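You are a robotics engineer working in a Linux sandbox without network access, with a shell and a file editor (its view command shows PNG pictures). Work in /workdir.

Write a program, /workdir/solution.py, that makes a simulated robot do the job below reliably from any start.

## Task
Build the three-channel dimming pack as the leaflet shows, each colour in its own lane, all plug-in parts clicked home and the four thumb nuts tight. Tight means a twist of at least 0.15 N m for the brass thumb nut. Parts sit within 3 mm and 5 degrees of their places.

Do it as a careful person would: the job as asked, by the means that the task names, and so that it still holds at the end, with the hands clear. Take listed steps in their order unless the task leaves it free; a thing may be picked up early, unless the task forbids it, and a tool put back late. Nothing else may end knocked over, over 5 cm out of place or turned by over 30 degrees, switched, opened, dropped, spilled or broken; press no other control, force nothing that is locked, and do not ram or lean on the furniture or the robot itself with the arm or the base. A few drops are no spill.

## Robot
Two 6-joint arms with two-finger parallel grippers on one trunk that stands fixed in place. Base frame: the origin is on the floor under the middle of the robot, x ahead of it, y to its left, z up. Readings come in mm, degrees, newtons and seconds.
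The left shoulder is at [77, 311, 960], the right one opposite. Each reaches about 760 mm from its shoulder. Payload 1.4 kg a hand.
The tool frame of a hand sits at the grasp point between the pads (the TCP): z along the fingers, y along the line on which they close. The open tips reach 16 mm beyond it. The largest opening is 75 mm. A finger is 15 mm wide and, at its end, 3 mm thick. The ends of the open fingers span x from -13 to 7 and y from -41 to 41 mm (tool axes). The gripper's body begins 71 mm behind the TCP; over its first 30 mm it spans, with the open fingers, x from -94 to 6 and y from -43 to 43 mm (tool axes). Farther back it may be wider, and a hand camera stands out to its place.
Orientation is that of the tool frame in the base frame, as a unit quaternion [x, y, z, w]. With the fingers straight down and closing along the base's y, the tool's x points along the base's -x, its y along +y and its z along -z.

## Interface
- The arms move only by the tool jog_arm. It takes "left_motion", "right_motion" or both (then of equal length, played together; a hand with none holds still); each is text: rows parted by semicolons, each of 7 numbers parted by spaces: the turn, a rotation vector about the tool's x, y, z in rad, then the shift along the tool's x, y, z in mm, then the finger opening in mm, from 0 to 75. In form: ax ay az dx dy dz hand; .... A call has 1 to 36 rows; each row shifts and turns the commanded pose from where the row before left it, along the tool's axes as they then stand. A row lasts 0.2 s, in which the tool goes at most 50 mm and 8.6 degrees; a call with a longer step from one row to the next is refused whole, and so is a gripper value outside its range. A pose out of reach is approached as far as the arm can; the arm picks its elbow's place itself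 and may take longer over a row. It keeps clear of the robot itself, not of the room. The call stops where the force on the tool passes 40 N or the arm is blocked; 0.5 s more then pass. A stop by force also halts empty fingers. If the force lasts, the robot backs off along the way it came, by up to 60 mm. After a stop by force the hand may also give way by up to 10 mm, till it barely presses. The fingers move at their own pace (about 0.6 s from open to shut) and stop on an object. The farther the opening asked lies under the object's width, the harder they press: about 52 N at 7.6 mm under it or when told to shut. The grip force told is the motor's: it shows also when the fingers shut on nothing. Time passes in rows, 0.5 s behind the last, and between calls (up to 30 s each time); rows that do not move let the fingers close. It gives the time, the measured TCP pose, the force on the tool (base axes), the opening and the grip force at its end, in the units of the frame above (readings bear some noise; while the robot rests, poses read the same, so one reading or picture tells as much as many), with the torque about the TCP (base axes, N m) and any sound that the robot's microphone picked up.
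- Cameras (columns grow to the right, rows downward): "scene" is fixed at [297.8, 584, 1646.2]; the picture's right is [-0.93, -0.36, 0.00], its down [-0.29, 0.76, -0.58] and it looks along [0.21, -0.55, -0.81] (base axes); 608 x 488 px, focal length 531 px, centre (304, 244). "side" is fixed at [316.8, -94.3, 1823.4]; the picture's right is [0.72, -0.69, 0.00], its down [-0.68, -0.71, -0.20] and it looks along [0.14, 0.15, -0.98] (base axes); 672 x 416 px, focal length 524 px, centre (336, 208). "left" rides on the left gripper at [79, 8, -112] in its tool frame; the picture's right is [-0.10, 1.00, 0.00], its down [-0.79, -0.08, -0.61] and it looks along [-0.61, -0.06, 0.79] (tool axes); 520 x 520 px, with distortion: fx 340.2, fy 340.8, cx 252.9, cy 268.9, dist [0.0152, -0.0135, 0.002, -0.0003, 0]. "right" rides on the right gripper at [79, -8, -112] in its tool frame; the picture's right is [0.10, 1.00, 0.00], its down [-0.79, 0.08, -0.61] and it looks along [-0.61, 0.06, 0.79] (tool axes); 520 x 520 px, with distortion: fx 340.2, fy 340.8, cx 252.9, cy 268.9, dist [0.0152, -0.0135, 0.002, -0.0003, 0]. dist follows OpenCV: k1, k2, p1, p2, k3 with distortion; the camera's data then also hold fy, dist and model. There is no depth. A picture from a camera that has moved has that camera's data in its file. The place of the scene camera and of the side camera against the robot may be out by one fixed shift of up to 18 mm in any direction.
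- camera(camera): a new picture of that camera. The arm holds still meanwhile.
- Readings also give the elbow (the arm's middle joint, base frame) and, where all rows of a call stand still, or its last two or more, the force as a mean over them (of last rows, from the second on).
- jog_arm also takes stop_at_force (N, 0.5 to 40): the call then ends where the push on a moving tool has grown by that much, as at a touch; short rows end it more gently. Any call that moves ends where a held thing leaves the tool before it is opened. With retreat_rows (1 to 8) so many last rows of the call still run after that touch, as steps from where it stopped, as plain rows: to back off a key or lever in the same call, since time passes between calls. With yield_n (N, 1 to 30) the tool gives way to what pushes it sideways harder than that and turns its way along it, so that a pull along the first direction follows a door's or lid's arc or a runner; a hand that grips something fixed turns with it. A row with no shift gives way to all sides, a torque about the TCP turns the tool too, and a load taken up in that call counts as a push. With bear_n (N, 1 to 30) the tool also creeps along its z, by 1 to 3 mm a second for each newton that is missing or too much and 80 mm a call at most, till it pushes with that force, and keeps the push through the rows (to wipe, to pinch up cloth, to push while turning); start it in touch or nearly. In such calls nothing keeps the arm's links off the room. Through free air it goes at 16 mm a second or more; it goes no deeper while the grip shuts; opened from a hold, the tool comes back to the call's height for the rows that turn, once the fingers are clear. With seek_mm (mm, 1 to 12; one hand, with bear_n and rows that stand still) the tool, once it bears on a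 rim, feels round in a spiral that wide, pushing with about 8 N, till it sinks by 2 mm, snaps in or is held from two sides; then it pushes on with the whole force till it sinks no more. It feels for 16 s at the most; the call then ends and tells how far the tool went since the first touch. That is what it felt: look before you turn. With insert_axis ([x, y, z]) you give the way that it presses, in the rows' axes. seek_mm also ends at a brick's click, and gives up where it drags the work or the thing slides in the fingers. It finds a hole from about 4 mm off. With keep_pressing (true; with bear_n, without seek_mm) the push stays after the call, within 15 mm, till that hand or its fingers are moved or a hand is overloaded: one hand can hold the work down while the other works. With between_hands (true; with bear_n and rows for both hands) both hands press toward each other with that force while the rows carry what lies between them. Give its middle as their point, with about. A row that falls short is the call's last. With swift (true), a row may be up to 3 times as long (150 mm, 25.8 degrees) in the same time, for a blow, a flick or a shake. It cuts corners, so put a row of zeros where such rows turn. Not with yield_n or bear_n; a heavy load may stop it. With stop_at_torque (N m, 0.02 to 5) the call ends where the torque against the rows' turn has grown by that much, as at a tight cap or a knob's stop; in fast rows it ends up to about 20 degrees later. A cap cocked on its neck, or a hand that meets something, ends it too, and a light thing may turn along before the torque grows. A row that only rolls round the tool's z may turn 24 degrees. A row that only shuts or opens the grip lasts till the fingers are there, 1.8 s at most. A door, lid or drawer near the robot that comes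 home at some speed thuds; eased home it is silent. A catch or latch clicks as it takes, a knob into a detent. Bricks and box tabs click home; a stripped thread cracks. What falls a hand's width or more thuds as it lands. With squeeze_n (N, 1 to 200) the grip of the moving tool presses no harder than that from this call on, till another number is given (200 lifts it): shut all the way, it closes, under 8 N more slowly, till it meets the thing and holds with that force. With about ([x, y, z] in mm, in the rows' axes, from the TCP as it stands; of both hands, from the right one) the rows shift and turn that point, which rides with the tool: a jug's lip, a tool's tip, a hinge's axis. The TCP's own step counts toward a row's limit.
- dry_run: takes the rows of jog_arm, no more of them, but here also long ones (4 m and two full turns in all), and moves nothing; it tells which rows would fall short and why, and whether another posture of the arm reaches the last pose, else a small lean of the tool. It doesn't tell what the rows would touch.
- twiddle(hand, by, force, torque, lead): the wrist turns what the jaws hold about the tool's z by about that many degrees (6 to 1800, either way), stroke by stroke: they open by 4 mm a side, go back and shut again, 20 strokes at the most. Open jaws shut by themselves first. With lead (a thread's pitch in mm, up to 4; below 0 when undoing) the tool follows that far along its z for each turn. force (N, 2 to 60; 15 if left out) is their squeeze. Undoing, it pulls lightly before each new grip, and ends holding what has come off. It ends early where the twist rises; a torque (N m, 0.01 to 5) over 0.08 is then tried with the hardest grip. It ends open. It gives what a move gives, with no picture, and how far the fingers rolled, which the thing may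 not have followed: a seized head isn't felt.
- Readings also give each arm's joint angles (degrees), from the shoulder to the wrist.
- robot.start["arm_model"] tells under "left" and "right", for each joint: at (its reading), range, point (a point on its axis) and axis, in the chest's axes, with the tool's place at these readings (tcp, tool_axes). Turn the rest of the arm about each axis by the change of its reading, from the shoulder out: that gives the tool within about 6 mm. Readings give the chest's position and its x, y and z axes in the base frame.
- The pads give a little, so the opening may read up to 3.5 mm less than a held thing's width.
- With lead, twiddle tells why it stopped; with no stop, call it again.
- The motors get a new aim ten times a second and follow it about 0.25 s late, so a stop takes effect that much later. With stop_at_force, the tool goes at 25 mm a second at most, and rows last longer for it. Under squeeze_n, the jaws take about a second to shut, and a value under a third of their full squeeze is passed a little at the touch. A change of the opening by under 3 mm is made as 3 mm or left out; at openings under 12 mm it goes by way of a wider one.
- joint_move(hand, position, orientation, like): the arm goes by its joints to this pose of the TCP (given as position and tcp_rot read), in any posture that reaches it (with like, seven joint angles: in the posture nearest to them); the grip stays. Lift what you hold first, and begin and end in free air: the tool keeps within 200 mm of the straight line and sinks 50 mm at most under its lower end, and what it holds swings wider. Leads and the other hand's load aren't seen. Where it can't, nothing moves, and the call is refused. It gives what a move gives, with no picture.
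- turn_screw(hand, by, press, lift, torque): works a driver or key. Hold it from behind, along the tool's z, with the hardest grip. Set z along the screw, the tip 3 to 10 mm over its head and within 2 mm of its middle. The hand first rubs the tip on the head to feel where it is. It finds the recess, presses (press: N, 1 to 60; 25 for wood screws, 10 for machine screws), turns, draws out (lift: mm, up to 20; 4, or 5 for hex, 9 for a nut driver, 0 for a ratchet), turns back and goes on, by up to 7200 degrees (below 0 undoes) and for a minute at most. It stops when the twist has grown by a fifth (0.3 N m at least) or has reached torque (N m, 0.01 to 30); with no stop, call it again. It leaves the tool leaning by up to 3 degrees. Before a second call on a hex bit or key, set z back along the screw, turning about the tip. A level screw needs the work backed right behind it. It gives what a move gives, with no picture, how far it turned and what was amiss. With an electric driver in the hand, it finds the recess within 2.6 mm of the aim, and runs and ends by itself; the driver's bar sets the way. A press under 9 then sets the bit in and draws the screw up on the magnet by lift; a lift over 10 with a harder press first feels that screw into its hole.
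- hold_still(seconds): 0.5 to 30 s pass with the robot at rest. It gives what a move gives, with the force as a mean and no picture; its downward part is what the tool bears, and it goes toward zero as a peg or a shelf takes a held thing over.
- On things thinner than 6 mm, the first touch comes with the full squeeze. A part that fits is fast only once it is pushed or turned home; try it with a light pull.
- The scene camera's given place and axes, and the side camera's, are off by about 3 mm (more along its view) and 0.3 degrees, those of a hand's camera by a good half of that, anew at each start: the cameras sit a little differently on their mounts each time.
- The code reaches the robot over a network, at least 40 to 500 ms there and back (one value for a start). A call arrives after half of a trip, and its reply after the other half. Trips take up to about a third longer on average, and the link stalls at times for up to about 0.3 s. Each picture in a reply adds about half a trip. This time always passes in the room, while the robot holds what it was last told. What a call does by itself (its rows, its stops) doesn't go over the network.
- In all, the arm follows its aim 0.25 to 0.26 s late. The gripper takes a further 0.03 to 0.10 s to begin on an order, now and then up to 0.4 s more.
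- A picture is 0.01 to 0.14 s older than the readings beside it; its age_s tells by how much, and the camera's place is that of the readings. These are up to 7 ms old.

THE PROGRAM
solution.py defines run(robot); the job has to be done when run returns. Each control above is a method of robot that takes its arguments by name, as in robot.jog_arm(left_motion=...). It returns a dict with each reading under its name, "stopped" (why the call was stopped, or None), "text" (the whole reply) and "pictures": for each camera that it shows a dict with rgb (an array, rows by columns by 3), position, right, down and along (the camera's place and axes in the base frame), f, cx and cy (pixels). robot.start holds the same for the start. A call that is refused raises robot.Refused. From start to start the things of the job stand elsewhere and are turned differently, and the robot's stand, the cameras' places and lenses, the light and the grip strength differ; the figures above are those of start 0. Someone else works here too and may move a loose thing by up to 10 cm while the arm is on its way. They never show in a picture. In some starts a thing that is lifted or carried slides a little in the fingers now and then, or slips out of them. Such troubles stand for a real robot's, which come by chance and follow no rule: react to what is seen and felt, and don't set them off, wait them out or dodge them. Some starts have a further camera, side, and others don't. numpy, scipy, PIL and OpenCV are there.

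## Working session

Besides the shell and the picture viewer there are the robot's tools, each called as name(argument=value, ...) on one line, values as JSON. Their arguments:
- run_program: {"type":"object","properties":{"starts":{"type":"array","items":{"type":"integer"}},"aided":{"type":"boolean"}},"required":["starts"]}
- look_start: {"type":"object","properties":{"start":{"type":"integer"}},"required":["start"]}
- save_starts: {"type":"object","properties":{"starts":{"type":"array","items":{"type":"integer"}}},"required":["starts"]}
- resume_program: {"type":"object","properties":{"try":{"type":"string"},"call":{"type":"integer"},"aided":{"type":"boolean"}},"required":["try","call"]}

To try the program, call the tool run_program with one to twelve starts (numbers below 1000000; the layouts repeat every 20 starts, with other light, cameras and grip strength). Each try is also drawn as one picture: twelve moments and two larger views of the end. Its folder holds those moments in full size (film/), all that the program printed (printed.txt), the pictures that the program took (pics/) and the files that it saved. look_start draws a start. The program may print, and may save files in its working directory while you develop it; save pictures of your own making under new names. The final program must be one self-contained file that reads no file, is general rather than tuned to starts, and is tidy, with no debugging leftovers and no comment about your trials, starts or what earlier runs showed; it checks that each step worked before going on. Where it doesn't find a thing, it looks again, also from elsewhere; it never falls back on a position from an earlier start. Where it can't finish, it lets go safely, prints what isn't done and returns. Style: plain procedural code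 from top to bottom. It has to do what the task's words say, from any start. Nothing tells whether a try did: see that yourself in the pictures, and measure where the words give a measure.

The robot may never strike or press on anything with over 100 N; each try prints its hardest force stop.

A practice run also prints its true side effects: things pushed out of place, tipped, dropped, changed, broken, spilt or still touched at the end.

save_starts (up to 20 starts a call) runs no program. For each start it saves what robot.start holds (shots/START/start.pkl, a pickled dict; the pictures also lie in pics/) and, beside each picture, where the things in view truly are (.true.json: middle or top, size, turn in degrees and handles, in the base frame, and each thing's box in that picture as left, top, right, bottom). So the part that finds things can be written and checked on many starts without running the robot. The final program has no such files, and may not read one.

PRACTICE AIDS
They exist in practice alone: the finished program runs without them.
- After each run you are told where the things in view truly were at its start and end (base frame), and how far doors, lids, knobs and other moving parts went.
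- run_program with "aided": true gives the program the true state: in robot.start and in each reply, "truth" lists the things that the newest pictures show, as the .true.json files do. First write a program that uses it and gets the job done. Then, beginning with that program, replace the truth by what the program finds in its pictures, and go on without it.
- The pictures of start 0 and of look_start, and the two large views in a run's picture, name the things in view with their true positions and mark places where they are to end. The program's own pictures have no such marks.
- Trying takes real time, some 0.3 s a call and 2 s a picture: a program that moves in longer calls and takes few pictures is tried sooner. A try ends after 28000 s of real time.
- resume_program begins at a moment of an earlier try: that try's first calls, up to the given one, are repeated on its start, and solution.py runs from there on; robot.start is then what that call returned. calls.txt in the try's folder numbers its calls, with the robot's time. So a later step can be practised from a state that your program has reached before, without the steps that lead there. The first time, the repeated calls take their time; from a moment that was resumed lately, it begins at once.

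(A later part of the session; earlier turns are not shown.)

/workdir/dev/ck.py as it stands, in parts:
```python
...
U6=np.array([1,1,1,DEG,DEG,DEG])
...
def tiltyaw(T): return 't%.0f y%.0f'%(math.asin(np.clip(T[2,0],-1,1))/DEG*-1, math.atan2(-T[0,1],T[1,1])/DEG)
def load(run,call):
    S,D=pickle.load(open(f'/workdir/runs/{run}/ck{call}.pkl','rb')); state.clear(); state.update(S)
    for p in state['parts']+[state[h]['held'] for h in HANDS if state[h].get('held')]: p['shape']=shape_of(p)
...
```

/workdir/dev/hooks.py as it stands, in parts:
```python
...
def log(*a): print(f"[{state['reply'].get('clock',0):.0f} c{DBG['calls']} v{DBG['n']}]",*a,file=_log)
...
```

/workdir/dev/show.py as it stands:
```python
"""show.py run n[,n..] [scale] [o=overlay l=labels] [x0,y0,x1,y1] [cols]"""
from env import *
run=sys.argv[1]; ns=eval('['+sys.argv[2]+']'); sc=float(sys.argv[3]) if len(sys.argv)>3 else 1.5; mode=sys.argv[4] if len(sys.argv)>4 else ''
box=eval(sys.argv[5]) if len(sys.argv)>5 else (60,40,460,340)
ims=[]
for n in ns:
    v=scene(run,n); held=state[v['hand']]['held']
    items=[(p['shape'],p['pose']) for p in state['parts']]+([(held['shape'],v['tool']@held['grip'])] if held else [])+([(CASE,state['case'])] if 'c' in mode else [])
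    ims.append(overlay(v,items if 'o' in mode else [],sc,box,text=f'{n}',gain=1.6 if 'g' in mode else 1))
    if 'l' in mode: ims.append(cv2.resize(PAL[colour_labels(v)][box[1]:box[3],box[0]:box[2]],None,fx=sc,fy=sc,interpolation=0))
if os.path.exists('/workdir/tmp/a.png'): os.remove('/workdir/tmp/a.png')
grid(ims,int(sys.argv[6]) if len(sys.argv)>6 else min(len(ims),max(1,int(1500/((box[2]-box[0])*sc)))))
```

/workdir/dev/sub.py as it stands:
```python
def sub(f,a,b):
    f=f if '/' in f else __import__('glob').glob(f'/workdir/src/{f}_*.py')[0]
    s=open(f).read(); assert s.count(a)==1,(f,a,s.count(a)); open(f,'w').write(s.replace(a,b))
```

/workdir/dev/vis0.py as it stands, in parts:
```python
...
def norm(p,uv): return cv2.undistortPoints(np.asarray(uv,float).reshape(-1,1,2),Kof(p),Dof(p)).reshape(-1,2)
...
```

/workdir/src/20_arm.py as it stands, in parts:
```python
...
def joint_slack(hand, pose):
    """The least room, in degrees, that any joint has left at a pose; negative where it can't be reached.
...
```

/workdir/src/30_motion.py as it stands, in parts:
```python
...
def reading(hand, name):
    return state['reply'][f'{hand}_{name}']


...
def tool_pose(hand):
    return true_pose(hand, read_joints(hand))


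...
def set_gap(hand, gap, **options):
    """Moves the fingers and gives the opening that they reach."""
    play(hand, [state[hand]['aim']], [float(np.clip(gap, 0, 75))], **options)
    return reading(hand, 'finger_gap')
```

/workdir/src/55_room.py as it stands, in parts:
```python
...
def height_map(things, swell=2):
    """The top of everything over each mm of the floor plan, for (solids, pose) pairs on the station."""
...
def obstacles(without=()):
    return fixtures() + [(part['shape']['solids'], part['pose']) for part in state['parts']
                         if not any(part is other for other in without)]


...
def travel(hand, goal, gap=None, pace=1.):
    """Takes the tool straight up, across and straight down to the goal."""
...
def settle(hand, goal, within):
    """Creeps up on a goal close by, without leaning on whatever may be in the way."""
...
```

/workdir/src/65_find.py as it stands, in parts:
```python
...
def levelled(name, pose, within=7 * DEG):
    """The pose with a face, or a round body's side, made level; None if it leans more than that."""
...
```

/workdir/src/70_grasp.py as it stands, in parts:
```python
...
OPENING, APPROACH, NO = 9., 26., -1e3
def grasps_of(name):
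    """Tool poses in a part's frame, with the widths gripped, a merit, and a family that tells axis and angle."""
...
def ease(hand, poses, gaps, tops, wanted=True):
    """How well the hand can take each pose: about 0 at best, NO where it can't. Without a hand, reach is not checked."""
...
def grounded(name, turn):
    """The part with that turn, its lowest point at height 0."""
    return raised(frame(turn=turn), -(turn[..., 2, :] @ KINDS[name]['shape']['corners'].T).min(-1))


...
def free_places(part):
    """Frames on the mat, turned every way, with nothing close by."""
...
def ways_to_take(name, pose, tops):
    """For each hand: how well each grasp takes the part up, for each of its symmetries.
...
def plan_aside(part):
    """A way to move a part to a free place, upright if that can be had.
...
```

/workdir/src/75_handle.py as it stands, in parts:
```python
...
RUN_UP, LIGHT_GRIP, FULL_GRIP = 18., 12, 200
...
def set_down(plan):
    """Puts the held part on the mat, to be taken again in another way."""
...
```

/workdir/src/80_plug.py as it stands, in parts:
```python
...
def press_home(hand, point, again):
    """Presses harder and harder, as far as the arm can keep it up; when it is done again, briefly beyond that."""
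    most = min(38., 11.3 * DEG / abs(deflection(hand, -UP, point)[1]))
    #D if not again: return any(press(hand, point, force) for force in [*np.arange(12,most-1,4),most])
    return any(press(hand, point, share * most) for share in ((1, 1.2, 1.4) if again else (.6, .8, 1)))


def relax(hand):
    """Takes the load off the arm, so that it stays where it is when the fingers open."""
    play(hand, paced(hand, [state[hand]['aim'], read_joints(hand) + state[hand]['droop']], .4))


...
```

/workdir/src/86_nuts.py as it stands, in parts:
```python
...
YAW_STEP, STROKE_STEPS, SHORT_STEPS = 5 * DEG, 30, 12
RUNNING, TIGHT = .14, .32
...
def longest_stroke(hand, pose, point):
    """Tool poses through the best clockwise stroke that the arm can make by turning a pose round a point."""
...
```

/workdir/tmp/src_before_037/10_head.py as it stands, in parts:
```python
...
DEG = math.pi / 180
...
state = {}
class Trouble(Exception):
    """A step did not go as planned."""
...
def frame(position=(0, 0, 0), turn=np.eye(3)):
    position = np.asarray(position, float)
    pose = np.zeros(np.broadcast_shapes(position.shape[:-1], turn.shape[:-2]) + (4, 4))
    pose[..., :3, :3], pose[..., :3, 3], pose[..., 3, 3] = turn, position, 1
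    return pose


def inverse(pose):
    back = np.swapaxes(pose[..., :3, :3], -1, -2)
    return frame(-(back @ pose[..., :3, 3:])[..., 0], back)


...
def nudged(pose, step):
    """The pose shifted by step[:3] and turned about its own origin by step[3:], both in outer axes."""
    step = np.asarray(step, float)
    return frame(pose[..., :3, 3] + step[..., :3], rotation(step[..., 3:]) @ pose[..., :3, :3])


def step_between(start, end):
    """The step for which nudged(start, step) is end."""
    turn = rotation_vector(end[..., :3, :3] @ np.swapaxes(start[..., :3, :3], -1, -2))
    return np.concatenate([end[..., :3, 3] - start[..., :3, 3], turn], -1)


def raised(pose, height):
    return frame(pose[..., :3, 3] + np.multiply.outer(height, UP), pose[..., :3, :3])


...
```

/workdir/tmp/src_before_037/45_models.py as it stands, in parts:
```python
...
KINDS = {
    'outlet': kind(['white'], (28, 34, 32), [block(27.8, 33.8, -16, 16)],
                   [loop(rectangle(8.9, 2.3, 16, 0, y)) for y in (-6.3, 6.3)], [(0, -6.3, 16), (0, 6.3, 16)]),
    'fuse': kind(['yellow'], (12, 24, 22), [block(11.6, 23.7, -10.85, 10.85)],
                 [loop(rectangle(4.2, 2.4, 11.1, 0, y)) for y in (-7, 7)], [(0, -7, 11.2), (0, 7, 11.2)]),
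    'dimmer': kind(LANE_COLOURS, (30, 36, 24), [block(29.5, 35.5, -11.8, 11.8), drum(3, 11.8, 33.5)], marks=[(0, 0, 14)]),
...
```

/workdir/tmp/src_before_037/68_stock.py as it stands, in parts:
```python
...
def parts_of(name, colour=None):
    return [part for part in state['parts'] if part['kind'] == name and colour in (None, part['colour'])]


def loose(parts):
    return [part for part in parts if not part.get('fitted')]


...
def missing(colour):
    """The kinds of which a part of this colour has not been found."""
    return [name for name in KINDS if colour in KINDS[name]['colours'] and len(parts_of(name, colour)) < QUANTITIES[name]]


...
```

```bash
cd /workdir; cp -r src tmp/src_before_039; cat > /tmp/e2.py <<'EOF'
import sys; sys.path.insert(0,'/workdir/dev')
from sub import sub
sub('88', "        lift = max(lift - .3 * max((tool_pose(hand) - ahead)[2, 3] - 3, 0), -5)\n", "")
sub('86', "RUNNING, TIGHT = .14, .32", "RUNNING, TIGHT = .14, .35")
sub('86', '''    """Twists a nut with the full grip, little by little. Tells whether it has become tight."""
    arm, firm = state[hand], 0
    set_gap(hand, 0., squeeze_n=FULL_GRIP)
    for _ in range(12):
''', '''    """Twists a nut with the full grip, little by little. Tells whether it has become tight.

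    The torque read includes about 0.1 N m of the wrist's own friction, and is noisy.
    """
    arm, torques = state[hand], [0., 0.]
    set_gap(hand, 0., squeeze_n=FULL_GRIP)
    while len(torques) < 20 and np.mean(torques[-3:]) < TIGHT:
''')
sub('86', '''        firm += reading(hand, 'torque')[2] >= TIGHT
        if reading(hand, 'torque')[2] < RUNNING:
            return False
        if firm == 2:
            break
    relax(hand)
    return firm == 2
''', '''        torques.append(reading(hand, 'torque')[2])
        if torques[-1] < RUNNING:
            return False
    relax(hand)
    return np.mean(torques[-3:]) >= TIGHT
''')
sub('86', '''    hand = plan['hand']
    nut, stroke = state[hand]['held'], longest_stroke(hand, plan['seat'] @ plan['grasp'], plan['seat'][:3, 3])
    if not len(stroke):
        raise Trouble('the nut cannot be turned with this grip')
    seat, angles = inverse(state['case']) @ stroke[0] @ inverse(plan['grasp']), -np.arange(len(stroke)) * YAW_STEP
''', '''    hand = plan['hand']
    nut = state[hand]['held']
    stroke = longest_stroke(hand, plan['seat'] @ inverse(nut['grip']), plan['seat'][:3, 3])
    if not len(stroke):
        raise Trouble('the nut cannot be turned with this grip')
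    seat, angles = inverse(state['case']) @ stroke[0] @ nut['grip'], -np.arange(len(stroke)) * YAW_STEP
''')
sub('75', '''def come_down(hand, goal, bias, depth=0.):
    """Descends evenly on the goal, aimed off by a bias, and on past it by a depth."""
''', '''def check_reach(hand, goal, bias):
    """Refuses a goal that the arm can't take with the grip that it has, or keeps missing."""
    if joint_slack(hand, goal) < -1 or np.linalg.norm(bias[:3]) > 14:
        raise Trouble(f'the {hand} arm cannot bring the {state[hand]["held"]["kind"]} to its seat')


def come_down(hand, goal, bias, depth=0.):
    """Descends evenly on the goal, aimed off by a bias, and on past it by a depth."""
    check_reach(hand, goal, bias)
''')
sub('75', '''    travel(hand, raised(seen, height + RUN_UP) @ inverse(part['grip']))
''', '''    check_reach(hand, raised(seen, height) @ inverse(part['grip']), bias)
    travel(hand, raised(seen, height + RUN_UP) @ inverse(part['grip']))
''')
sub('70', '''def plan_move(part, seat):''', '''def plan_putting_away(hand):
    """A way to be rid of the held part: on a free place close by, or else where it came from."""
    part = state[hand]['held']
    if part['kind'] in KINDS:
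        lie = grounded(part['kind'], levelled(part['kind'], part['pose'], math.pi / 2)[:3, :3])
        rests, tops = free_places(part) @ lie, height_map(obstacles())
        distances = np.linalg.norm((rests - tool_pose(hand))[:, :3, 3], axis=1)
        for height in (.6, 4, 8):
            scores = ease(hand, raised(rests, height) @ inverse(part['grip']), part['gap'] + OPENING, tops) - distances / 500
            if scores.max(initial=NO) > NO / 2:
                return dict(hand=hand, release=raised(rests[scores.argmax()], height), rest=rests[scores.argmax()])
    return dict(hand=hand, release=part['pose'], rest=part['pose'])


def plan_move(part, seat):''')
sub('70', '''    Where no grasp fits, the part is taken farther from the robot than its middle, or askew so that the closing
    fingers turn it.
    """
    name, tops = part['kind'], height_map(obstacles([part]))
    steep = grasps_of(name)['poses'][:, 2, 2] < -.99
    twists = (0,) if KINDS[name]['round'] else (0, 15, -15, 30, -30)
    for shift, twist in sorted(itertools.product((0, 3, 6, 9), twists), key=lambda way: 4 * way[0] + abs(way[1])):
        turned = nudged(part['pose'], [0, 0, 0, 0, 0, twist * DEG])
        now = ways_to_take(name, frame([shift, 0, 0]) @ turned, tops)
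''', '''    Where no grasp fits, the part is taken farther from the robot than its middle, or askew so that the closing
    fingers turn or right it.
    """
    name, tops = part['kind'], height_map(obstacles([part]))
    steep = grasps_of(name)['poses'][:, 2, 2] < -.99
    lies = [part['pose']] + ([] if part['resting'] else [levelled(name, part['pose'], math.pi / 2)])
    twists = (0,) if KINDS[name]['round'] else (0, 15, -15, 30, -30, 45, -45)
    turns = [nudged(lie, [0, 0, 0, 0, 0, twist * DEG]) for lie in lies for twist in twists]
    ways = [(shift + np.linalg.norm(step_between(part['pose'], turned)) * KINDS[name]['size'].max(), shift, turned)
            for shift in (0, 3, 6, 9) for turned in turns]
    for askew, shift, turned in sorted(ways, key=lambda way: way[0] + way[1]):
        now = ways_to_take(name, frame([shift, 0, 0]) @ turned, tops)
''')
sub('70', '''grasp=frame(shift * held[0, :3]) @ plan['grasp'],
                        askew=shift + abs(twist) * KINDS[name]['size'].max() * DEG)''', '''grasp=frame(shift * held[0, :3]) @ plan['grasp'],
                        askew=round(askew, 1))''')
sub('90', "set_down(dict(hand=hand, release=part['pose'], rest=part['pose']))", "set_down(plan_putting_away(hand))")
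sub('90', "Puts back what a hand still holds", "Puts down what a hand still holds")
sub('80', '''def touch_mouth(''', '''def grip_higher(hand):
    """Takes a seated part a little higher up, in case the fingers come to rest before it is home."""
    part = state[hand]['held']
    relax(hand)
    pose, higher = tool_pose(hand) @ part['grip'], raised(tool_pose(hand), 2.5)
    set_gap(hand, part['gap'] + 7)
    settle(hand, higher, .4)
    set_gap(hand, 0.)
    part['grip'] = inverse(tool_pose(hand)) @ pose
    #D log('  HIGHER',step_between(higher,tool_pose(hand))/U6)


def touch_mouth(''')
sub('80', '''                press_home(hand, seen[:3, 3], presses > 0)
                presses += 1
''', '''                if not press_home(hand, seen[:3, 3], presses > 0) and not presses and off[2] < mouth - 1.2:
                    grip_higher(hand)
                presses += 1
''')
EOF
python3 /tmp/e2.py; cat > /tmp/t1.py <<'EOF'
import sys; sys.path.insert(0,'/workdir/dev')
from ck import *
load('038_start90',620); state['setbacks']=0
p=loose(parts_of('fuse'))[0]; print(p['resting'])
t=time.time(); plan=plan_aside(p); print(time.time()-t)
print(plan and (plan['hand'],plan['width'],plan['score'],plan['askew'],tiltyaw(p['pose']@plan['turned']@plan['grasp']),p['pose']@plan['turned']@plan['grasp'],plan['rest']))
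load('038_start84',829); state['setbacks']=1
t=time.time(); plan=plan_putting_away('right'); print(time.time()-t, plan, tiltyaw(plan['release']@inverse(state['right']['held']['grip'])))
EOF
python3 /tmp/t1.py
```

```text
False
1.0496296882629395
('left', np.float64(24.0), np.float64(-1.7132161248666051), np.float64(11.9), 't34 y-10', array([[ -0.82,   0.17,   0.55, 663.9 ],
       [  0.14,   0.99,  -0.09, 240.06],
       [ -0.56,   0.  ,  -0.83, 760.44],
       [  0.  ,   0.  ,   0.  ,   1.  ]]), array([[  0.  ,   0.98,  -0.17, 427.38],
       [ -0.  ,   0.17,   0.98, 177.84],
       [  1.  ,   0.  ,   0.  , 757.3 ],
       [  0.  ,   0.  ,   0.  ,   1.  ]]))
0.017219066619873047 {'hand': 'right', 'release': array([[  -0.26,   -0.97,   -0.  ,  328.65],
       [   0.97,   -0.26,    0.  , -196.74],
       [  -0.  ,    0.  ,    1.  ,  760.6 ],
       [   0.  ,    0.  ,    0.  ,    1.  ]]), 'rest': array([[  -0.26,   -0.97,   -0.  ,  328.65],
       [   0.97,   -0.26,    0.  , -196.74],
       [  -0.  ,    0.  ,    1.  ,  760.  ],
       [   0.  ,    0.  ,    0.  ,    1.  ]])} t-28 y105
```

```bash
cd /workdir; cat src/40_shapes.py src/50_vision.py src/60_calib.py
```

```text
# ---------------------------------------------------------------------------------------------------- shapes

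def rectangle(length, width, z, x=0., y=0.):
    """Corners of a level rectangle that is length long in x and width wide in y."""
    return np.array([[x + i * length / 2, y + j * width / 2, z] for i, j in ((1, 1), (-1, 1), (-1, -1), (1, -1))])


def circle(radius, z, x=0., y=0., count=20):
    angles = np.arange(count) * 2 * math.pi / count
    return np.column_stack([x + radius * np.cos(angles), y + radius * np.sin(angles), np.full(count, float(z))])


def block(length, width, bottom, top, x=0., y=0.):
    return np.vstack([rectangle(length, width, bottom, x, y), rectangle(length, width, top, x, y)])


def drum(radius, bottom, top, x=0., y=0., count=20):
    return np.vstack([circle(radius, bottom, x, y, count), circle(radius, top, x, y, count)])


def loop(points):
    return np.vstack([points, points[:1]])


def make_shape(solids, lines=(), screens=(), spacing=3.):
    """A model from convex solids (whose edges show), drawn lines, and convex screens (which only hide things)."""
    planes, first, edges = [], [], []
    for index, points in enumerate([*solids, *screens]):
        hull = ConvexHull(points)
        first.append(len(planes))
        planes.extend(np.unique(hull.equations.round(4), axis=0))
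        for face, others in enumerate(hull.neighbors if index < len(solids) else []):
            for other in others[others > face]:
                normals = hull.equations[[face, other], :3]
                ends = points[np.intersect1d(hull.simplices[face], hull.simplices[other])]
                if normals[0] @ normals[1] < .9995:
                    edges.append((*ends, normals if normals[0] @ normals[1] > .75 else np.zeros((2, 3))))
    edges += [(a, b, np.zeros((2, 3))) for line in lines for a, b in zip(line, line[1:])]
    samples = []
    for a, b, normals in edges:
        count = max(1, round(np.linalg.norm(b - a) / spacing))
        samples += [(a + (b - a) * (k + .5) / count, unit(b - a), normals) for k in range(count)]
    at, along, sides = (np.array(column) for column in zip(*samples))
    return dict(solids=[*solids, *screens], corners=np.vstack([*solids, *screens]), planes=np.array(planes),
                first=first, at=at, along=along, sides=sides)


def blocks_sight(shape, pose, eye, points, swell):
    """Which of the points the shape, swollen by so many mm, hides from the eye."""
    eye, points = (eye - pose[:3, 3]) @ pose[:3, :3], (points - pose[:3, 3]) @ pose[:3, :3]
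    normals = shape['planes'][:, :3]
    rates = (points - eye) @ normals.T + 1e-9
    shares = (swell - shape['planes'][:, 3] - normals @ eye) / rates
    enter = np.maximum.reduceat(np.where(rates < 0, shares, 0), shape['first'], 1)
    leave = np.minimum.reduceat(np.where(rates > 0, shares, 1), shape['first'], 1)
    return (np.maximum(enter, 0) < np.minimum(leave, 1)).any(1)


# ---------------------------------------------------------------------------------------------------- pictures

VIEW_SHIFT = 1.6


def picture_pose(picture):
    turn = Rotation.from_matrix(np.column_stack([picture['right'], picture['down'], picture['along']])).as_matrix()
    return frame(picture['position'], turn)


def make_view(picture, hand=None):
    smooth = cv2.GaussianBlur(picture['rgb'].astype(np.float32), (0, 0), .7)
    view = dict(image=smooth.round().astype(np.uint8),
                slopes=[cv2.Scharr(smooth, -1, *way).round().astype(np.int16) for way in ((1, 0), (0, 1))],
                focal=np.array([picture['f'], picture.get('fy', picture['f'])]), hand=hand, camera=picture_pose(picture),
                centre=np.array([picture['cx'], picture['cy']]), lens=np.array(picture.get('dist', [0.] * 5), float))
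    if hand:
        view.update(joints=read_joints(hand), gap=reading(hand, 'finger_gap'))
        place_view(view)
    return view


def place_view(view):
    """Sets a hand camera's view where the present calibration puts it."""
    view['tool'] = true_pose(view['hand'], view['joints'])
    view['camera'] = view['tool'] @ camera_mount(view['hand'])


def look(camera):
    reply = state['robot'].camera(camera=camera)
    state['sounds'] += reply['text'].partition('heard:')[2]
    return make_view(reply['pictures'][camera], camera if camera in HANDS else None)


def project(view, points):
    local = (points - view['camera'][:3, 3]) @ view['camera'][:3, :3]
    flat = local[..., :2] / np.maximum(local[..., 2:], 1)
    k1, k2, p1, p2, _ = view['lens']
    square = np.minimum((flat ** 2).sum(-1, keepdims=True), 2)
    bent = flat * (1 + k1 * square + k2 * square ** 2 + 2 * flat @ [[p2], [p1]]) + square * [p2, p1]
    return bent * view['focal'] + view['centre']


def rays(view, pixels):
    lens = np.array([[view['focal'][0], 0, view['centre'][0]], [0, view['focal'][1], view['centre'][1]], [0, 0, 1]])
    flat = cv2.undistortPoints(np.array(pixels, float).reshape(-1, 1, 2), lens, view['lens']).reshape(-1, 2)
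    return unit(np.column_stack([flat, np.ones(len(flat))]) @ view['camera'][:3, :3].T)


def on_level(view, pixels, z):
    ways = rays(view, pixels)
    return view['camera'][:3, 3] + ways * (z - view['camera'][2, 3]) / np.minimum(ways[:, 2:], -.02)


def sample(image, pixels):
    """Picture values at an array of pixel positions."""
    flat = np.asarray(pixels, np.float32).reshape(-1, pixels.shape[-2], 2)
    values = cv2.remap(image, flat, None, cv2.INTER_CUBIC, borderMode=cv2.BORDER_REPLICATE)
    return values.astype(np.float32).reshape(pixels.shape[:-1] + image.shape[2:])


def in_sight(view, points, blockers=(), swell=1.):
    """Which points lie in the picture, behind neither the hand nor one of the (shape, pose) blockers."""
    pixels = project(view, points)
    seen = ((pixels > 3) & (pixels < np.array(view['image'].shape[1::-1]) - 4)).all(-1)
    if view['hand']:
        blockers = [*blockers, (gripper_shape(round(view['gap'])), view['tool'])]
    for shape, pose in blockers:
        seen[seen] = ~blocks_sight(shape, pose, view['camera'][:3, 3], points[seen], swell)
    return seen


def edge_evidence(view, shape, pose, blockers, reach):
    """For each visible edge sample: how a step of the pose moves it, and the picture's edges near it."""
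    eye, axes = view['camera'][:3, 3], view['camera'][:3, :3]
    facing = (shape['sides'] * (carry(inverse(pose), [eye]) - shape['at'])[:, None]).sum(-1)
    index = np.flatnonzero(facing[:, 0] * facing[:, 1] <= 0)
    at, along = carry(pose, shape['at'][index]), shape['along'][index] @ pose[:3, :3].T
    seen = (np.abs((unit(at - eye) * along).sum(1)) < .96) & in_sight(view, at, blockers)
    seen[seen] = ~blocks_sight(shape, pose, eye, at[seen], -.12)
    if seen.sum() < 6:
        return None
    at, along, index = at[seen], along[seen], index[seen]
    pixels = project(view, at)
    tangent = unit(project(view, at + along) - pixels)
    normal = tangent[:, ::-1] * [1, -1]
    offsets = np.arange(-reach - .5, reach + .6, .5)
    probes = pixels[:, None] + normal[:, None] * offsets[:, None]
    slopes = np.stack([sample(slope, probes) for slope in view['slopes']], -1) / 32
    across, lengthwise = (np.linalg.norm((slopes * way[:, None, None]).sum(-1), axis=-1) for way in (normal, tangent))
    left, middle, right = across[:, :-2], across[:, 1:-1], across[:, 2:]
    strength = np.where((middle > left) & (middle >= right), np.maximum(middle - 1.5 * lengthwise[:, 1:-1], 0), 0)
    peaks = offsets[1:-1] + .25 * (left - right) / np.minimum(left - 2 * middle + right, -1e-6)
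    best = np.argsort(-strength, 1)[:, :2 + int(reach / 3)]
    strength, peaks = np.take_along_axis(strength, best, 1), np.take_along_axis(np.clip(peaks, -99, 99), best, 1)
    local = (at - eye) @ axes
    pull = np.column_stack([normal, -(normal * local[:, :2]).sum(1) / local[:, 2]]) / local[:, 2:] @ axes.T
    pull *= view['focal'][0]
    return np.hstack([pull, np.cross(at - pose[:3, 3], pull)]), peaks, strength ** 2 / (strength ** 2 + 25), index


def fit_edges(views, shape, pose, prior, blockers=(), reaches=(8, 3), tries=1, guess=None):
    """The pose, near the given one, at which the shape's edges fall on the pictures' edges.

    Gives a dict with the pose, the information that the pictures hold on it, the number of samples in sight and the
    share of them that match. Each of several views may be a little shifted; the dict holds these shifts, too.
    """
    start, pose, extra = pose, pose if guess is None else guess, 3 * len(views) * (len(views) > 1)
    firmness = np.diag(np.r_[np.zeros(6), np.full(extra, VIEW_SHIFT ** -2)])
    firmness[:6, :6] = np.linalg.inv(prior)
    for stage, reach in enumerate(reaches):
        found = [(k, edge_evidence(view, shape, pose, blockers, reach)) for k, view in enumerate(views)]
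        found = [(k, *evidence) for k, evidence in found if evidence]
        if not found:
            return dict(pose=start, information=np.zeros((6, 6)), count=0, match=0., shifts=np.zeros((len(views), 3)))
        moves = np.vstack([np.hstack([move, np.kron(np.arange(extra // 3) == k, move[:, :3])]) for k, move, *_ in found])
        peaks, weights = (np.vstack([entry[column] for entry in found]) for column in (2, 3))
        home = np.r_[step_between(pose, start), np.zeros(extra)]
        steps = np.zeros((tries if stage == 0 else 1, 6 + extra))
        steps[1:, :6] = np.random.default_rng(0).multivariate_normal(np.zeros(6), prior, len(steps) - 1)
        worth = min(1, 60 * len(found) / len(moves))
        for blur in np.geomspace(reach / (3 if len(steps) > 1 else 2), .6, 9):
            belief = weights * np.exp(-.5 * ((peaks - (steps @ moves.T)[..., None]) / blur) ** 2)
            total = belief.sum(-1) + 1e-9
            trust = total / (total + .15) * worth / max(blur / 2, .4) ** 2
            information = moves.T @ (trust[..., None] * moves)
            wanted = (trust * (belief * peaks).sum(-1) / total) @ moves + firmness @ home
            steps = np.linalg.solve(information + firmness, wanted[..., None])[..., 0]
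        best = np.argmax(worth * np.log(total + .15).sum(1) - .5 * ((steps - home) @ firmness * (steps - home)).sum(1))
        pose = nudged(pose, steps[best, :6])
    return dict(pose=pose, information=information[best, :6, :6], count=len(moves),
                match=float(np.minimum(total[best] / .6, 1).mean()),
                shifts=steps[best, 6:].reshape(-1, 3) if extra else np.zeros((1, 3)))


# ---------------------------------------------------------------------------------------------------- calibration

USUAL_TERMS = np.r_[0, -.65, np.zeros(5), .05, .035, .4, .48, np.zeros(10)] * DEG
TERM_SPREAD = np.r_[np.array([.5, .4, .6, 2.5, 1.5, 3, .005, .015, .02, .08, .08, .005]) * DEG,
                    1.7, 1.2, 1.5, np.full(3, .2 * DEG), 10, 5, 4]
PLAY = np.array([.06, .05, .05, .1, .12, .13]) * DEG
TIPS_SEEM = np.array([.45, 0., 0.])


def case_pose(numbers):
    return frame([*numbers[:2], BOARD_Z], about(2, numbers[2]))


def sighting_errors(numbers, hand, joints, seen):
    """Steps from the case to where an arm's sightings put it. The numbers hold both arms' terms and the case's place."""
    terms = numbers[21 * HANDS.index(hand):][:21]
    return step_between(case_pose(numbers[42:]), true_pose(hand, joints, terms) @ camera_mount(hand, terms) @ seen)


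def recalibrate():
    """Fits both arms' errors, their cameras' mounts and the place of the case to all sightings."""
    spreads, start = np.r_[TERM_SPREAD, TERM_SPREAD, 100, 100, .3], np.r_[USUAL_TERMS, USUAL_TERMS, state['numbers'][42:]]
    sightings = {hand: [np.array(column) for column in zip(*state[hand]['sightings'])] for hand in HANDS}

    def misfit(scaled):
        errors, numbers = [scaled], start + scaled * spreads
        for hand in HANDS:
            if sightings[hand]:
                joints, seen, weights = sightings[hand]
                errors.append((weights @ sighting_errors(numbers, hand, joints, seen)[..., None]).ravel())
            if state[hand]['tips']:
                mount = camera_mount(hand, numbers[21 * HANDS.index(hand):])
                errors.append((carry(mount, [np.median(state[hand]['tips'], 0)])[0] - TIPS_SEEM) / [.25, .25, .45])
        return np.concatenate(errors)

    best = least_squares(misfit, (state['numbers'] - start) / spreads, loss='soft_l1', f_scale=2., max_nfev=10, ftol=1e-4)
    state['numbers'] = start + best.x * spreads
    state['doubt'] = np.linalg.inv(best.jac.T @ best.jac) * np.outer(spreads, spreads)
    state['left']['terms'], state['right']['terms'] = state['numbers'][:21], state['numbers'][21:42]
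    state['case'] = state['station'] = case_pose(state['numbers'][42:])


def play_spread(view, point):
    """Covariance of the step by which the joints' play shifts what a view shows at a point."""
    jacobian = arm_jacobian(view['hand'], view['joints'], point)
    return (jacobian * PLAY ** 2) @ jacobian.T + spread(.25, .04)


def case_spread(view):
    """Covariance of the step by which the case may seem displaced in a view."""
    seen = inverse(view['camera']) @ state['case']
    nudges = np.eye(45) * 1e-5
    slope = np.array([sighting_errors(state['numbers'] + nudge, view['hand'], view['joints'], seen) for nudge in nudges]) / 1e-5
    return slope.T @ state['doubt'] @ slope + play_spread(view, state['case'][:3, 3])


def note_sighting(view, fit):
    covariance = np.linalg.inv(fit['information'] + np.linalg.inv(spread(30, 10))) + play_spread(view, fit['pose'][:3, 3])
    sightings = state[view['hand']]['sightings']
    sightings.append((view['joints'], inverse(view['camera']) @ fit['pose'], np.linalg.inv(np.linalg.cholesky(covariance))))
    del sightings[20:-25]
    recalibrate()
    place_view(view)


def sight_fingers(view):
    """Notes where the camera sees its own open fingers, which ties its mount to the TCP."""
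    fit = fit_edges([dict(view, hand=None)], FINGERTIPS, view['tool'], spread(2.5, .1), (), (10, 4, 2.5), 24)
    if fit['match'] > .65:
        state[view['hand']]['tips'].append(carry(inverse(view['camera']), [fit['pose'][:3, 3]])[0])


def guess_case(view):
    """Poses that the case may have, judged by the largest green patches."""
    red, green, blue = np.moveaxis(view['image'] + 4., -1, 0)
    mask = cv2.morphologyEx(np.uint8((green > 1.2 * red) & (green > 1.1 * blue)), cv2.MORPH_CLOSE, np.ones((7, 7)))
    outlines = sorted(cv2.findContours(mask, cv2.RETR_EXTERNAL, cv2.CHAIN_APPROX_NONE)[0], key=cv2.contourArea)
    guesses = []
    for outline in outlines[:-4:-1]:
        corners = cv2.boxPoints(cv2.minAreaRect(on_level(view, outline[:, 0], BOARD_Z + RIM / 2)[:, :2].astype(np.float32)))
        short, long = sorted((corners[1] - corners[0], corners[2] - corners[1]), key=np.linalg.norm)
        if 150 < np.linalg.norm(long) < 300 and 60 < np.linalg.norm(short) < 190:
            guesses.append(frame([*corners.mean(0), BOARD_Z], about(2, math.atan(-long[0] / (long[1] + 1e-9)))))
    return guesses


def sight_case(view, search=False):
    """Fits the case in a view and learns from it. Tells whether it was found."""
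    if search:
        fits = [fit_edges([view], CASE, guess, spread((7, 7, 10), (3, 3, 2)), (), (20, 8, 3), 80) for guess in guess_case(view)]
    else:
        prior = 2 * case_spread(view)
        reach = float(np.clip(3 + 4 * np.sqrt(np.trace(prior[:3, :3])), 6, 30).round())
        fits = [fit_edges([view], CASE, state['case'], prior, (), (reach, 6, 3)[reach < 10:], 12 if reach < 10 else 60)]
    fit = max(fits, key=lambda fit: fit['match'], default=None)
    if fit is None or fit['count'] < 300 or fit['match'] < .55:
        return False
    note_sighting(view, fit)
    return True


def overviews():
    """Views of the table: from the fixed cameras, and then from a hand held over it."""
    for camera in ('scene', 'side'):
        if camera in state['robot'].start['pictures'] and not state['setbacks']:
            yield look(camera)
    for hand, x, y in itertools.product(HANDS, (500, 380, 620), (0, -150, 150)):
        take_turn(hand)
        yield look_at(hand, [x, y, BOARD_Z], 0., 20 * DEG, 380)


def locate_case():
    """Finds a rough place of the case."""
    for hand in HANDS:
        anchor(hand)
        park(hand)
    guess = next((guess for view in overviews() if view for guess in guess_case(view)), None)
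    if guess is None:
        raise Trouble('the case was not found')
    state['case'] = state['station'] = guess
    state['numbers'][42:] = [*guess[:2, 3], rotation_vector(guess[:3, :3])[2]]


def calibrate(hand):
    """Looks at the case from many postures."""
    if state['setbacks'] and not any(state[other]['sightings'] for other in HANDS):
        locate_case()
    take_turn(hand)
    greys = []
    for turn, slant, distance in ((0, 15, 340), (0, 20, 270), (-45, 25, 260), (-90, 10, 270), (-30, 50, 300), (0, 62, 360),
                                  (30, 50, 240), (90, 10, 270), (45, 25, 260), (0, 0, 230), (0, 35, 200)):
        middle = state['case'][:3, 3]
        view = look_at(hand, middle, bearing(hand, middle) + turn * DEG, slant * DEG, distance, 75.)
        if view:
            sight_fingers(view)
            if not (state[hand]['sightings'] and sight_case(view)):
                sight_case(view, search=True)
            beside = carry(state['case'], np.linspace([-95, -110, -MAT_DROP], [-95, 110, -MAT_DROP], 20))
            greys.extend(sample(view['image'], project(view, beside))[in_sight(view, beside)])
    if len(state[hand]['sightings']) < 5:
        raise Trouble(f'the {hand} camera could not make out the case')
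    state[hand]['grey'] = np.median(greys, 0)


def begin(robot):
    state.clear()
    state.update(robot=robot, reply=robot.start, sounds='', parts=[], rack=[], reserved=[], counted=0, setbacks=0,
                 numbers=np.r_[USUAL_TERMS, USUAL_TERMS, np.zeros(3)])
    for hand in HANDS:
        mount = inverse(read_pose(hand)) @ picture_pose(robot.start['pictures'][hand])
        state[hand] = dict(terms=USUAL_TERMS, droop=np.zeros(6), gap=75., mount=mount, sightings=[], tips=[],
                           aim=arm_joints(hand, read_pose(hand)), anchored=False)
    take_reply(robot.start)
```

```bash
cd /workdir; grep -h "TROUBLE" runs/03[4-8]*/log.txt | sed 's/.*TROUBLE //' | cut -c1-70 | sort | uniq -c | sort -rn; grep -B12 "TROUBLE the fingers missed" runs/038_start88/log.txt | cut -c1-190; grep -B8 "no longer there" runs/038_start{83,86,98}/log.txt -h | cut -c1-190
```

```text
     12 the nut is not on its stud
     11 no yellow fuse could be taken up
     10 the nut is no longer there
     10 the nut did not get tight
      9 the case did not follow
      7 the fingers missed the nut
      7 no blue dimmer could be taken up
      5 the outlet is no longer there
      5 the lens did not go home
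      5 the fuse is no longer there
      5 the fingers missed the dimmer
      4 the right arm fell short of its goal
      3 the fuse did not go home
      3 no yellow nut could be taken up
      2 the right arm was stopped: stopped in row 4 (right hand): the force on
      2 the pack did not follow
      2 the dimmer did not go home
      1 the right arm was stopped: stopped in row 8 (right hand): the force on
      1 the right arm was stopped: stopped in row 4 (right hand): the held thi
      1 the right arm was stopped: stopped in row 3 (right hand): the force on
      1 the plate did not go down
      1 the nut could not be set on its stud
      1 the left arm was stopped: stopped in row 6 (left hand): the held thing
      1 the left arm was stopped: stopped in row 4 (left hand): the held thing
      1 the left arm was stopped: stopped in row 4 (left hand): the force on t
      1 the left arm fell short of its goal
      1 the fingers missed the fuse
      1 the dimmer has slipped
      1 the case could not be made out
[1123 c700 v185]     refit dimmer [-0.09 -0.09 -0.17 -0.17] match 0.54 n 104 col 1.00 [-0.06 -0.38  0.35 -0.34 -0.    0.05]
[1123 c700 v185]     case match 0.80 n 398 [ 0.28 -0.6   0.32  0.19 -0.03 -0.18]
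[1123 c700 v185]   HOME dimmer [ 0.04  0.18  0.42 -0.73 -0.69  0.03]
[1127 c703 v185] CK 703 DONE fit_part dimmer green rss 263 cpu 65
[1133 c705 v185]     anchor left [-0.03  0.25 -0.26  0.12 -0.16  0.  ]
[1143 c712 v188]   examined blue dimmer [ 13.1 392.5   0.3] tilt 90 score 0.66 lead 0.32 marks 0.00 sunk 0.37 3 views
[1143 c712 v188] plan blue dimmer [ 13.1 392.5   0.3] tilt 90 score 0.66 lead 0.32 marks 0.00 sunk 0.37 ('left', 36.0, '2.3', 't2 y-19', 't2 y60', False)
[1147 c713 v188]     anchor left [ 0.08  0.04  0.04 -0.07 -0.02 -0.17]
[1151 c716 v189]     refit dimmer [0.64 0.64] match 0.90 n 120 col 1.00 [-0.74 -2.38 -1.48 -0.68 -0.08 -0.02]
[1155 c719 v189]     creep [-0.26 -0.71  1.3  -0.17 -0.1  -0.03]
[1162 c724 v189]     creep [ 0.53 -1.    2.31 -0.38  0.15 -0.07]
[1164 c725 v189]     shut 29.8 for 36.0 55.8
[1164 c725 v189] TROUBLE the fingers missed the dimmer
--
[1605 c961 v255]     twist [0.18, 0.03, 0.31] J6 28.5
[1606 c962 v255]     twist [0.26, -0.04, 0.38] J6 26.4
[1607 c963 v255]     twist [-0.03, 0.06, 0.39] J6 24.5
[1612 c966 v255] CK 966 DONE fit_part nut yellow rss 266 cpu 80
[1613 c967 v255]     anchor left [ 0.04 -0.22 -0.09  0.17  0.06  0.01]
[1625 c974 v258]   examined yellow nut [-134.9  112.4  -11.9] tilt 0 score 0.68 lead 0.46 marks 1.95 sunk -0.21 3 views
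[1625 c974 v258] plan yellow nut [-134.9  112.4  -11.9] tilt 0 score 0.68 lead 0.46 marks 1.95 sunk -0.21 ('right', 24.0, '1.6', 't16 y149', 't16 y10', True)
[1631 c976 v258]     anchor right [-0.05 -0.18 -0.18  0.05 -0.07 -0.11]
[1637 c979 v259]     refit nut [0.13 0.15] match 0.72 n 62 col 0.99 [-0.9   5.2  -1.13  0.35 -0.21  3.16]
[1640 c981 v259]     creep [ 0.06 -0.62 -0.16  0.01 -0.33  0.07]
[1647 c986 v259]     creep [ 0.24  0.51 -8.46  0.06 -0.23  0.04]
[1648 c987 v259]     shut 0.0 for 24.0 40.4
[1648 c987 v259] TROUBLE the fingers missed the nut
[278 c155 v55]     refit nut [-0.1  -0.15 -0.22 -0.22] match 0.48 n 42 col 1.00 [-0.78 -0.9  -1.12 -2.51  1.1  -0.07]
[284 c157 v56]     refit nut [-0.21 -0.2  -0.18 -0.2 ] match 0.39 n 40 col 1.00 [ 3.4  -0.22 -4.62  0.01  2.68 -0.02]
[286 c158 v56]     creep [-0.33 -0.66  0.09 -0.25 -0.17 -0.2 ]
[291 c161 v56]     anchor left [ 0.05 -0.06  0.03 -0.08 -0.09 -0.2 ]
[303 c168 v59]   examined yellow nut [-219.    91.8  -11.6] tilt 0 score 0.66 lead 0.60 marks 1.95 sunk -0.66 3 views
[303 c168 v59] aside ('left', np.float64(24.0), '3.7', 't-4 y16', 't-4 y60', array([-40., 322.,  -1.]))
[306 c169 v59]     anchor left [-0.02 -0.09 -0.1  -0.02 -0.01 -0.08]
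[310 c172 v60]     refit nut [-0.05 -0.07] match 0.31 n 62 col 1.00 [ 0.95 -0.49 -3.   -0.35  0.44  3.72]
[310 c172 v60] TROUBLE the nut is no longer there
--
[386 c232 v75]     case match 0.82 n 526 [-0.49 -0.93 -1.12  0.03  0.11 -0.06]
[386 c232 v75]   HOME outlet [ 1.9  -0.29 -0.26  0.67  1.5  -0.08]
[391 c235 v75] CK 235 DONE fit_part outlet white rss 263 cpu 37
[392 c236 v75]     anchor left [ 0.09 -0.04 -0.16 -0.   -0.04  0.02]
[401 c243 v78]   examined white outlet [136.9 253.6   6. ] tilt 0 score 0.93 lead 0.15 marks 0.98 sunk 1.22 3 views
[401 c243 v78] plan white outlet [136.9 253.6   6. ] tilt 0 score 0.93 lead 0.15 marks 0.98 sunk 1.22 ('left', 34.0, '0.9', 't20 y-1', 't20 y-3', True)
[403 c244 v78]     anchor left [-0.02 -0.18  0.16 -0.15  0.05 -0.07]
[407 c247 v79]     refit outlet [-0.86 -0.83] match 0.11 n 137 col 0.00 [-2.75 -3.67  0.08  0.07 -0.08  0.92]
[407 c247 v79] TROUBLE the outlet is no longer there
--
[853 c507 v148]     case match 0.89 n 532 [ 0.56  0.53  1.21  0.57 -0.04 -0.01]
[853 c507 v148]   HOME fuse [ 0.26 -2.73  7.17  5.72 -0.06  0.19]
[858 c510 v148] CK 510 DONE fit_part fuse yellow rss 274 cpu 51
[863 c512 v148]     anchor left [ 0.01  0.07 -0.13  0.18 -0.07 -0.01]
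[874 c519 v151]   examined yellow fuse [ 48.9 275.5  -3.6] tilt 91 score 0.83 lead 0.18 marks 0.93 sunk 0.36 3 views
[874 c519 v151] plan yellow fuse [ 48.9 275.5  -3.6] tilt 91 score 0.83 lead 0.18 marks 0.93 sunk 0.36 ('right', 24.0, '-1.5', 't47 y40', 't-32 y-20', False)
[880 c521 v151]     anchor right [ 0.04  0.01  0.   -0.1   0.04  0.04]
[886 c524 v152]     refit fuse [-0.17 -0.24] match 0.41 n 85 col 0.25 [ 9.25  7.44 -0.66  1.84 -0.64  4.16]
[886 c524 v152] TROUBLE the fuse is no longer there
```

```bash
cd /workdir; grep -B22 -A2 "HOME fuse \[ 0.26" runs/038_start98/log.txt | cut -c1-170; grep -h "HOME" runs/038*/log.txt | awk '{ $1="";$2="";$3=""; print}' | sed 's/\[/ /;s/\]//' | awk '{ if ($5>1.5 || $5<-1.5 || $3*$3+$4*$4>6) print}'; cd dev; python3 show.py 038_start98 145,146,147,148 1.5 o "110,60,400,330" 4
```

```text
[818 c486 v142]     refit fuse [0.62 0.62] match 0.87 n 100 col 1.00 [-0.12  0.19  0.08  0.21 -0.47 -0.15]
[821 c488 v142]     creep [-0.16 -0.27  0.7   0.2  -0.49  0.03]
[825 c491 v142]     creep [ 0.61  0.25  0.4   0.23 -0.14 -0.02]
[826 c492 v142]     shut 11.0 for 12.0 60.1
[828 c494 v143]     refit fuse [0.41 0.41 0.29 0.29] match 0.81 n 57 col 1.00 [ 0.67  0.3  -0.81  0.08  0.24  0.02]
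[835 c497 v144]     refit fuse [0.22 0.22 0.14 0.14] match 0.75 n 57 col 1.00 [ 0.29 -0.19  0.32 -0.24 -0.05  0.02]
[835 c497 v144]     case match 0.89 n 555 [ 0.11 -0.24  0.85  0.36 -0.02 -0.12]
[835 c497 v144]     line_up miss [ 0.21  0.77  0.32  0.22  0.03 -0.06] off [-0.16 -0.51 11.74 -0.82 -0.05  0.2 ]
[838 c499 v145]     refit fuse [0.23 0.23 0.14 0.15] match 0.78 n 57 col 1.00 [ 0.02 -0.22  0.38 -0.04 -0.05  0.01]
[838 c499 v145]     case match 0.89 n 550 [-0.56  0.99  0.65  0.45 -0.01  0.1 ]
[838 c499 v145]     line_up miss [ 0.92 -0.41  1.65  0.19  0.24 -0.04] off [-0.18 -0.61  8.76 -0.32 -0.31 -0.04]
[841 c501 v146]     refit fuse [0.21 0.22 0.15 0.17] match 0.76 n 57 col 1.00 [ 0.   -0.22  0.39  0.07 -0.05  0.  ]
[841 c501 v146]     case match 0.89 n 535 [ 0.37  0.37  0.46  0.44  0.1  -0.07]
[841 c501 v146]   TOUCH fuse [-0.04  0.1   5.42  0.37 -0.98 -0.08] excess -1.4 tool over aim -1.7
[848 c504 v147]     refit fuse [0.25 0.25 0.12 0.12] match 0.71 n 44 col 1.00 [-0.03 -0.27  0.33 -0.15  0.    0.01]
[848 c504 v147]     case match 0.89 n 542 [-0.54 -0.41 -0.08  0.42  0.17 -0.03]
[848 c504 v147]   LANDED fuse [0.11 0.1  3.64 0.04 0.02 0.16] aim [0. 0.] tips 12.5
[850 c505 v147]     press 12 J2 4.2 
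[850 c506 v147]   !! jog_arm None ['heard: snap']
[853 c506 v147]     press 16 J2 5.6 snap
[853 c507 v148]     refit fuse [0.18 0.18 0.07 0.19] match 0.75 n 59 col 1.00 [ 0.17 -2.8   7.27  5.68 -0.11 -0.  ]
[853 c507 v148]     case match 0.89 n 532 [ 0.56  0.53  1.21  0.57 -0.04 -0.01]
[853 c507 v148]   HOME fuse [ 0.26 -2.73  7.17  5.72 -0.06  0.19]
[858 c510 v148] CK 510 DONE fit_part fuse yellow rss 274 cpu 51
[863 c512 v148]     anchor left [ 0.01  0.07 -0.13  0.18 -0.07 -0.01]
   HOME knob  -0.04 0.51 -1.63 0.53 0.14 0.48
   HOME lens  -1.1 -0.5 1.53 0.01 0.51 -0.1 
   HOME knob  -0.19 -0.2 1.81 0.22 0.26 -0.26
   HOME knob   2.61 -6.02 11.7 -15.01 -4.35 -0.04
   HOME fuse   0.26 -2.73 7.17 5.72 -0.06 0.19
```

View /workdir/tmp/a.png

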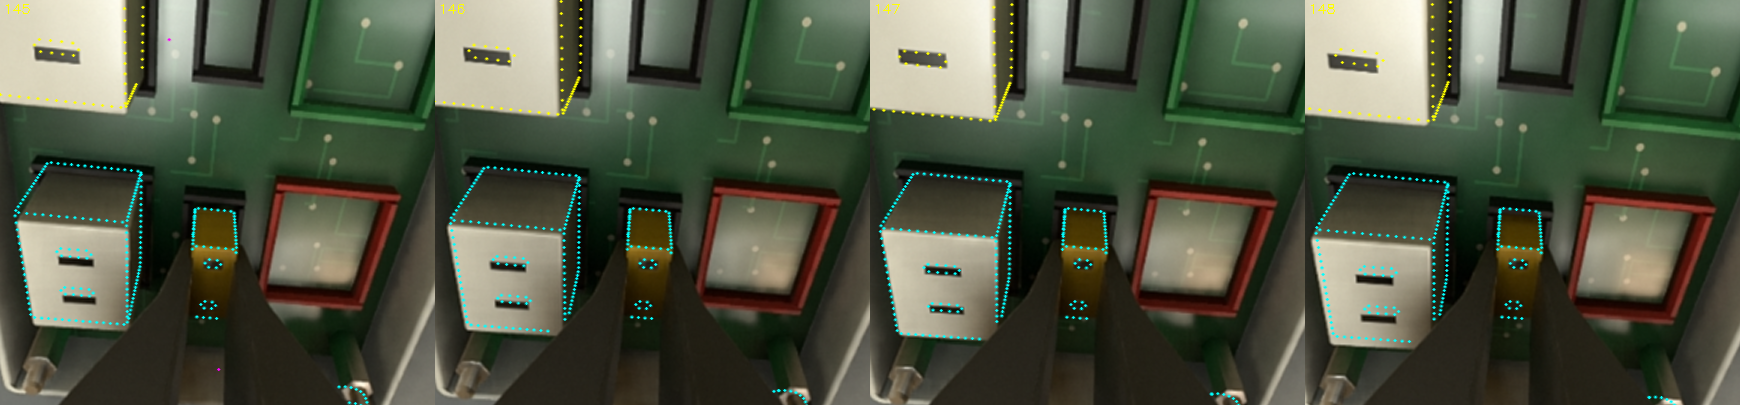

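```bash
cd /workdir; f=$(grep -l "HOME knob \[  2.61" runs/038*/log.txt); echo $f; grep -B26 -A3 "HOME knob \[  2.61" $f | cut -c1-170
```

```text
runs/038_start94/log.txt
[2288 c1363 v344] plan blue knob [ -51.2 -260.4   -0.1] tilt 2 score 0.79 lead 0.45 marks 0.00 sunk -0.04 ('right', 26.0, '1.5', 't-10 y-118', 't-12 y107', True)
[2291 c1364 v344]     anchor right [ 0.05  0.13  0.   -0.19 -0.06 -0.14]
[2297 c1367 v345]     refit knob [0.64 0.63] match 0.87 n 74 col 1.00 [ 1.72  0.47  2.2  -0.71 -1.21  2.78]
[2301 c1370 v345]     creep [-0.06 -0.27 -0.34  0.26  0.27 -0.17]
[2308 c1376 v345]     creep [-0.46  0.22 -0.96  0.23  0.14 -0.34]
[2309 c1377 v345]     shut 26.2 for 26.0 56.4
[2311 c1379 v346]     refit knob [0.44 0.45 0.37 0.33] match 0.75 n 43 col 1.00 [ 0.19  0.61 -0.38  2.   -0.96  0.04]
[2320 c1382 v347]     refit knob [0.42 0.4  0.38 0.33] match 0.77 n 42 col 1.00 [ 0.02 -0.03  0.03 -1.   -0.29  0.  ]
[2320 c1382 v347]     case match 0.83 n 202 [ 0.91  0.24  1.1  -0.29  0.24  0.03]
[2320 c1382 v347]     line_up miss [ 0.65  0.57  0.17  0.09 -0.07  0.26] off [-1.62 -0.87 19.76 -0.8  -0.47 -0.29]
[2322 c1384 v348]     refit knob [0.46 0.46 0.36 0.35] match 0.80 n 43 col 1.00 [-0.07  0.05 -0.08 -0.8  -0.27  0.01]
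[2322 c1384 v348]     case match 0.86 n 206 [-0.24  0.19  0.59 -0.15  0.08  0.09]
[2322 c1384 v348]     line_up miss [ 0.65 -0.73  1.28  0.15 -0.04 -0.19] off [-0.42  0.75 17.99 -1.09 -0.05  0.1 ]
[2325 c1386 v349]     refit knob [0.34 0.35 0.29 0.29] match 0.72 n 43 col 1.00 [ 0.02  0.05 -0.12 -0.05 -0.01  0.  ]
[2325 c1386 v349]     case match 0.92 n 193 [-0.21  1.8   0.28  0.16 -0.23  0.19]
[2325 c1386 v349]   TOUCH knob [-3.77 -1.61 15.74 -0.31  0.23  0.  ] excess 0.7 tool over aim -0.5
[2331 c1389 v350]     refit knob [0.11 0.14 0.17 0.07] match 0.71 n 44 col 1.00 [  2.51  -6.39  10.27 -15.06  -4.69   0.1 ]
[2331 c1389 v350]     case match 0.93 n 174 [-0.63 -0.43  0.88  0.15 -0.13  0.05]
[2331 c1389 v350]   LANDED knob [  2.91  -6.48  13.15 -15.02  -4.12  -0.04] aim [0. 0.] tips -3.9
[2333 c1390 v350]     press 12 J2 3.0 
[2335 c1391 v350]     press 16 J2 4.0 
[2337 c1392 v350]     press 20 J2 5.0 
[2337 c1393 v350]   !! jog_arm None ['heard: snap']
[2339 c1393 v350]     press 24 J2 6.0 snap
[2339 c1394 v351]     refit knob [0.29 0.29 0.19 0.19] match 0.65 n 44 col 1.00 [-0.34  0.54  0.35  0.42  0.15 -0.01]
[2339 c1394 v351]     case match 0.91 n 154 [ 0.79 -2.04  0.43  0.01  0.02 -0.37]
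[2339 c1394 v351]   HOME knob [  2.61  -6.02  11.7  -15.01  -4.35  -0.04]
[2343 c1397 v351] CK 1397 DONE fit_part knob blue rss 261 cpu 104
[2343 c1397 v351] ALL DONE
[2351 c1402 v351] CK 1402 DONE withdraw  rss 261 cpu 104
```

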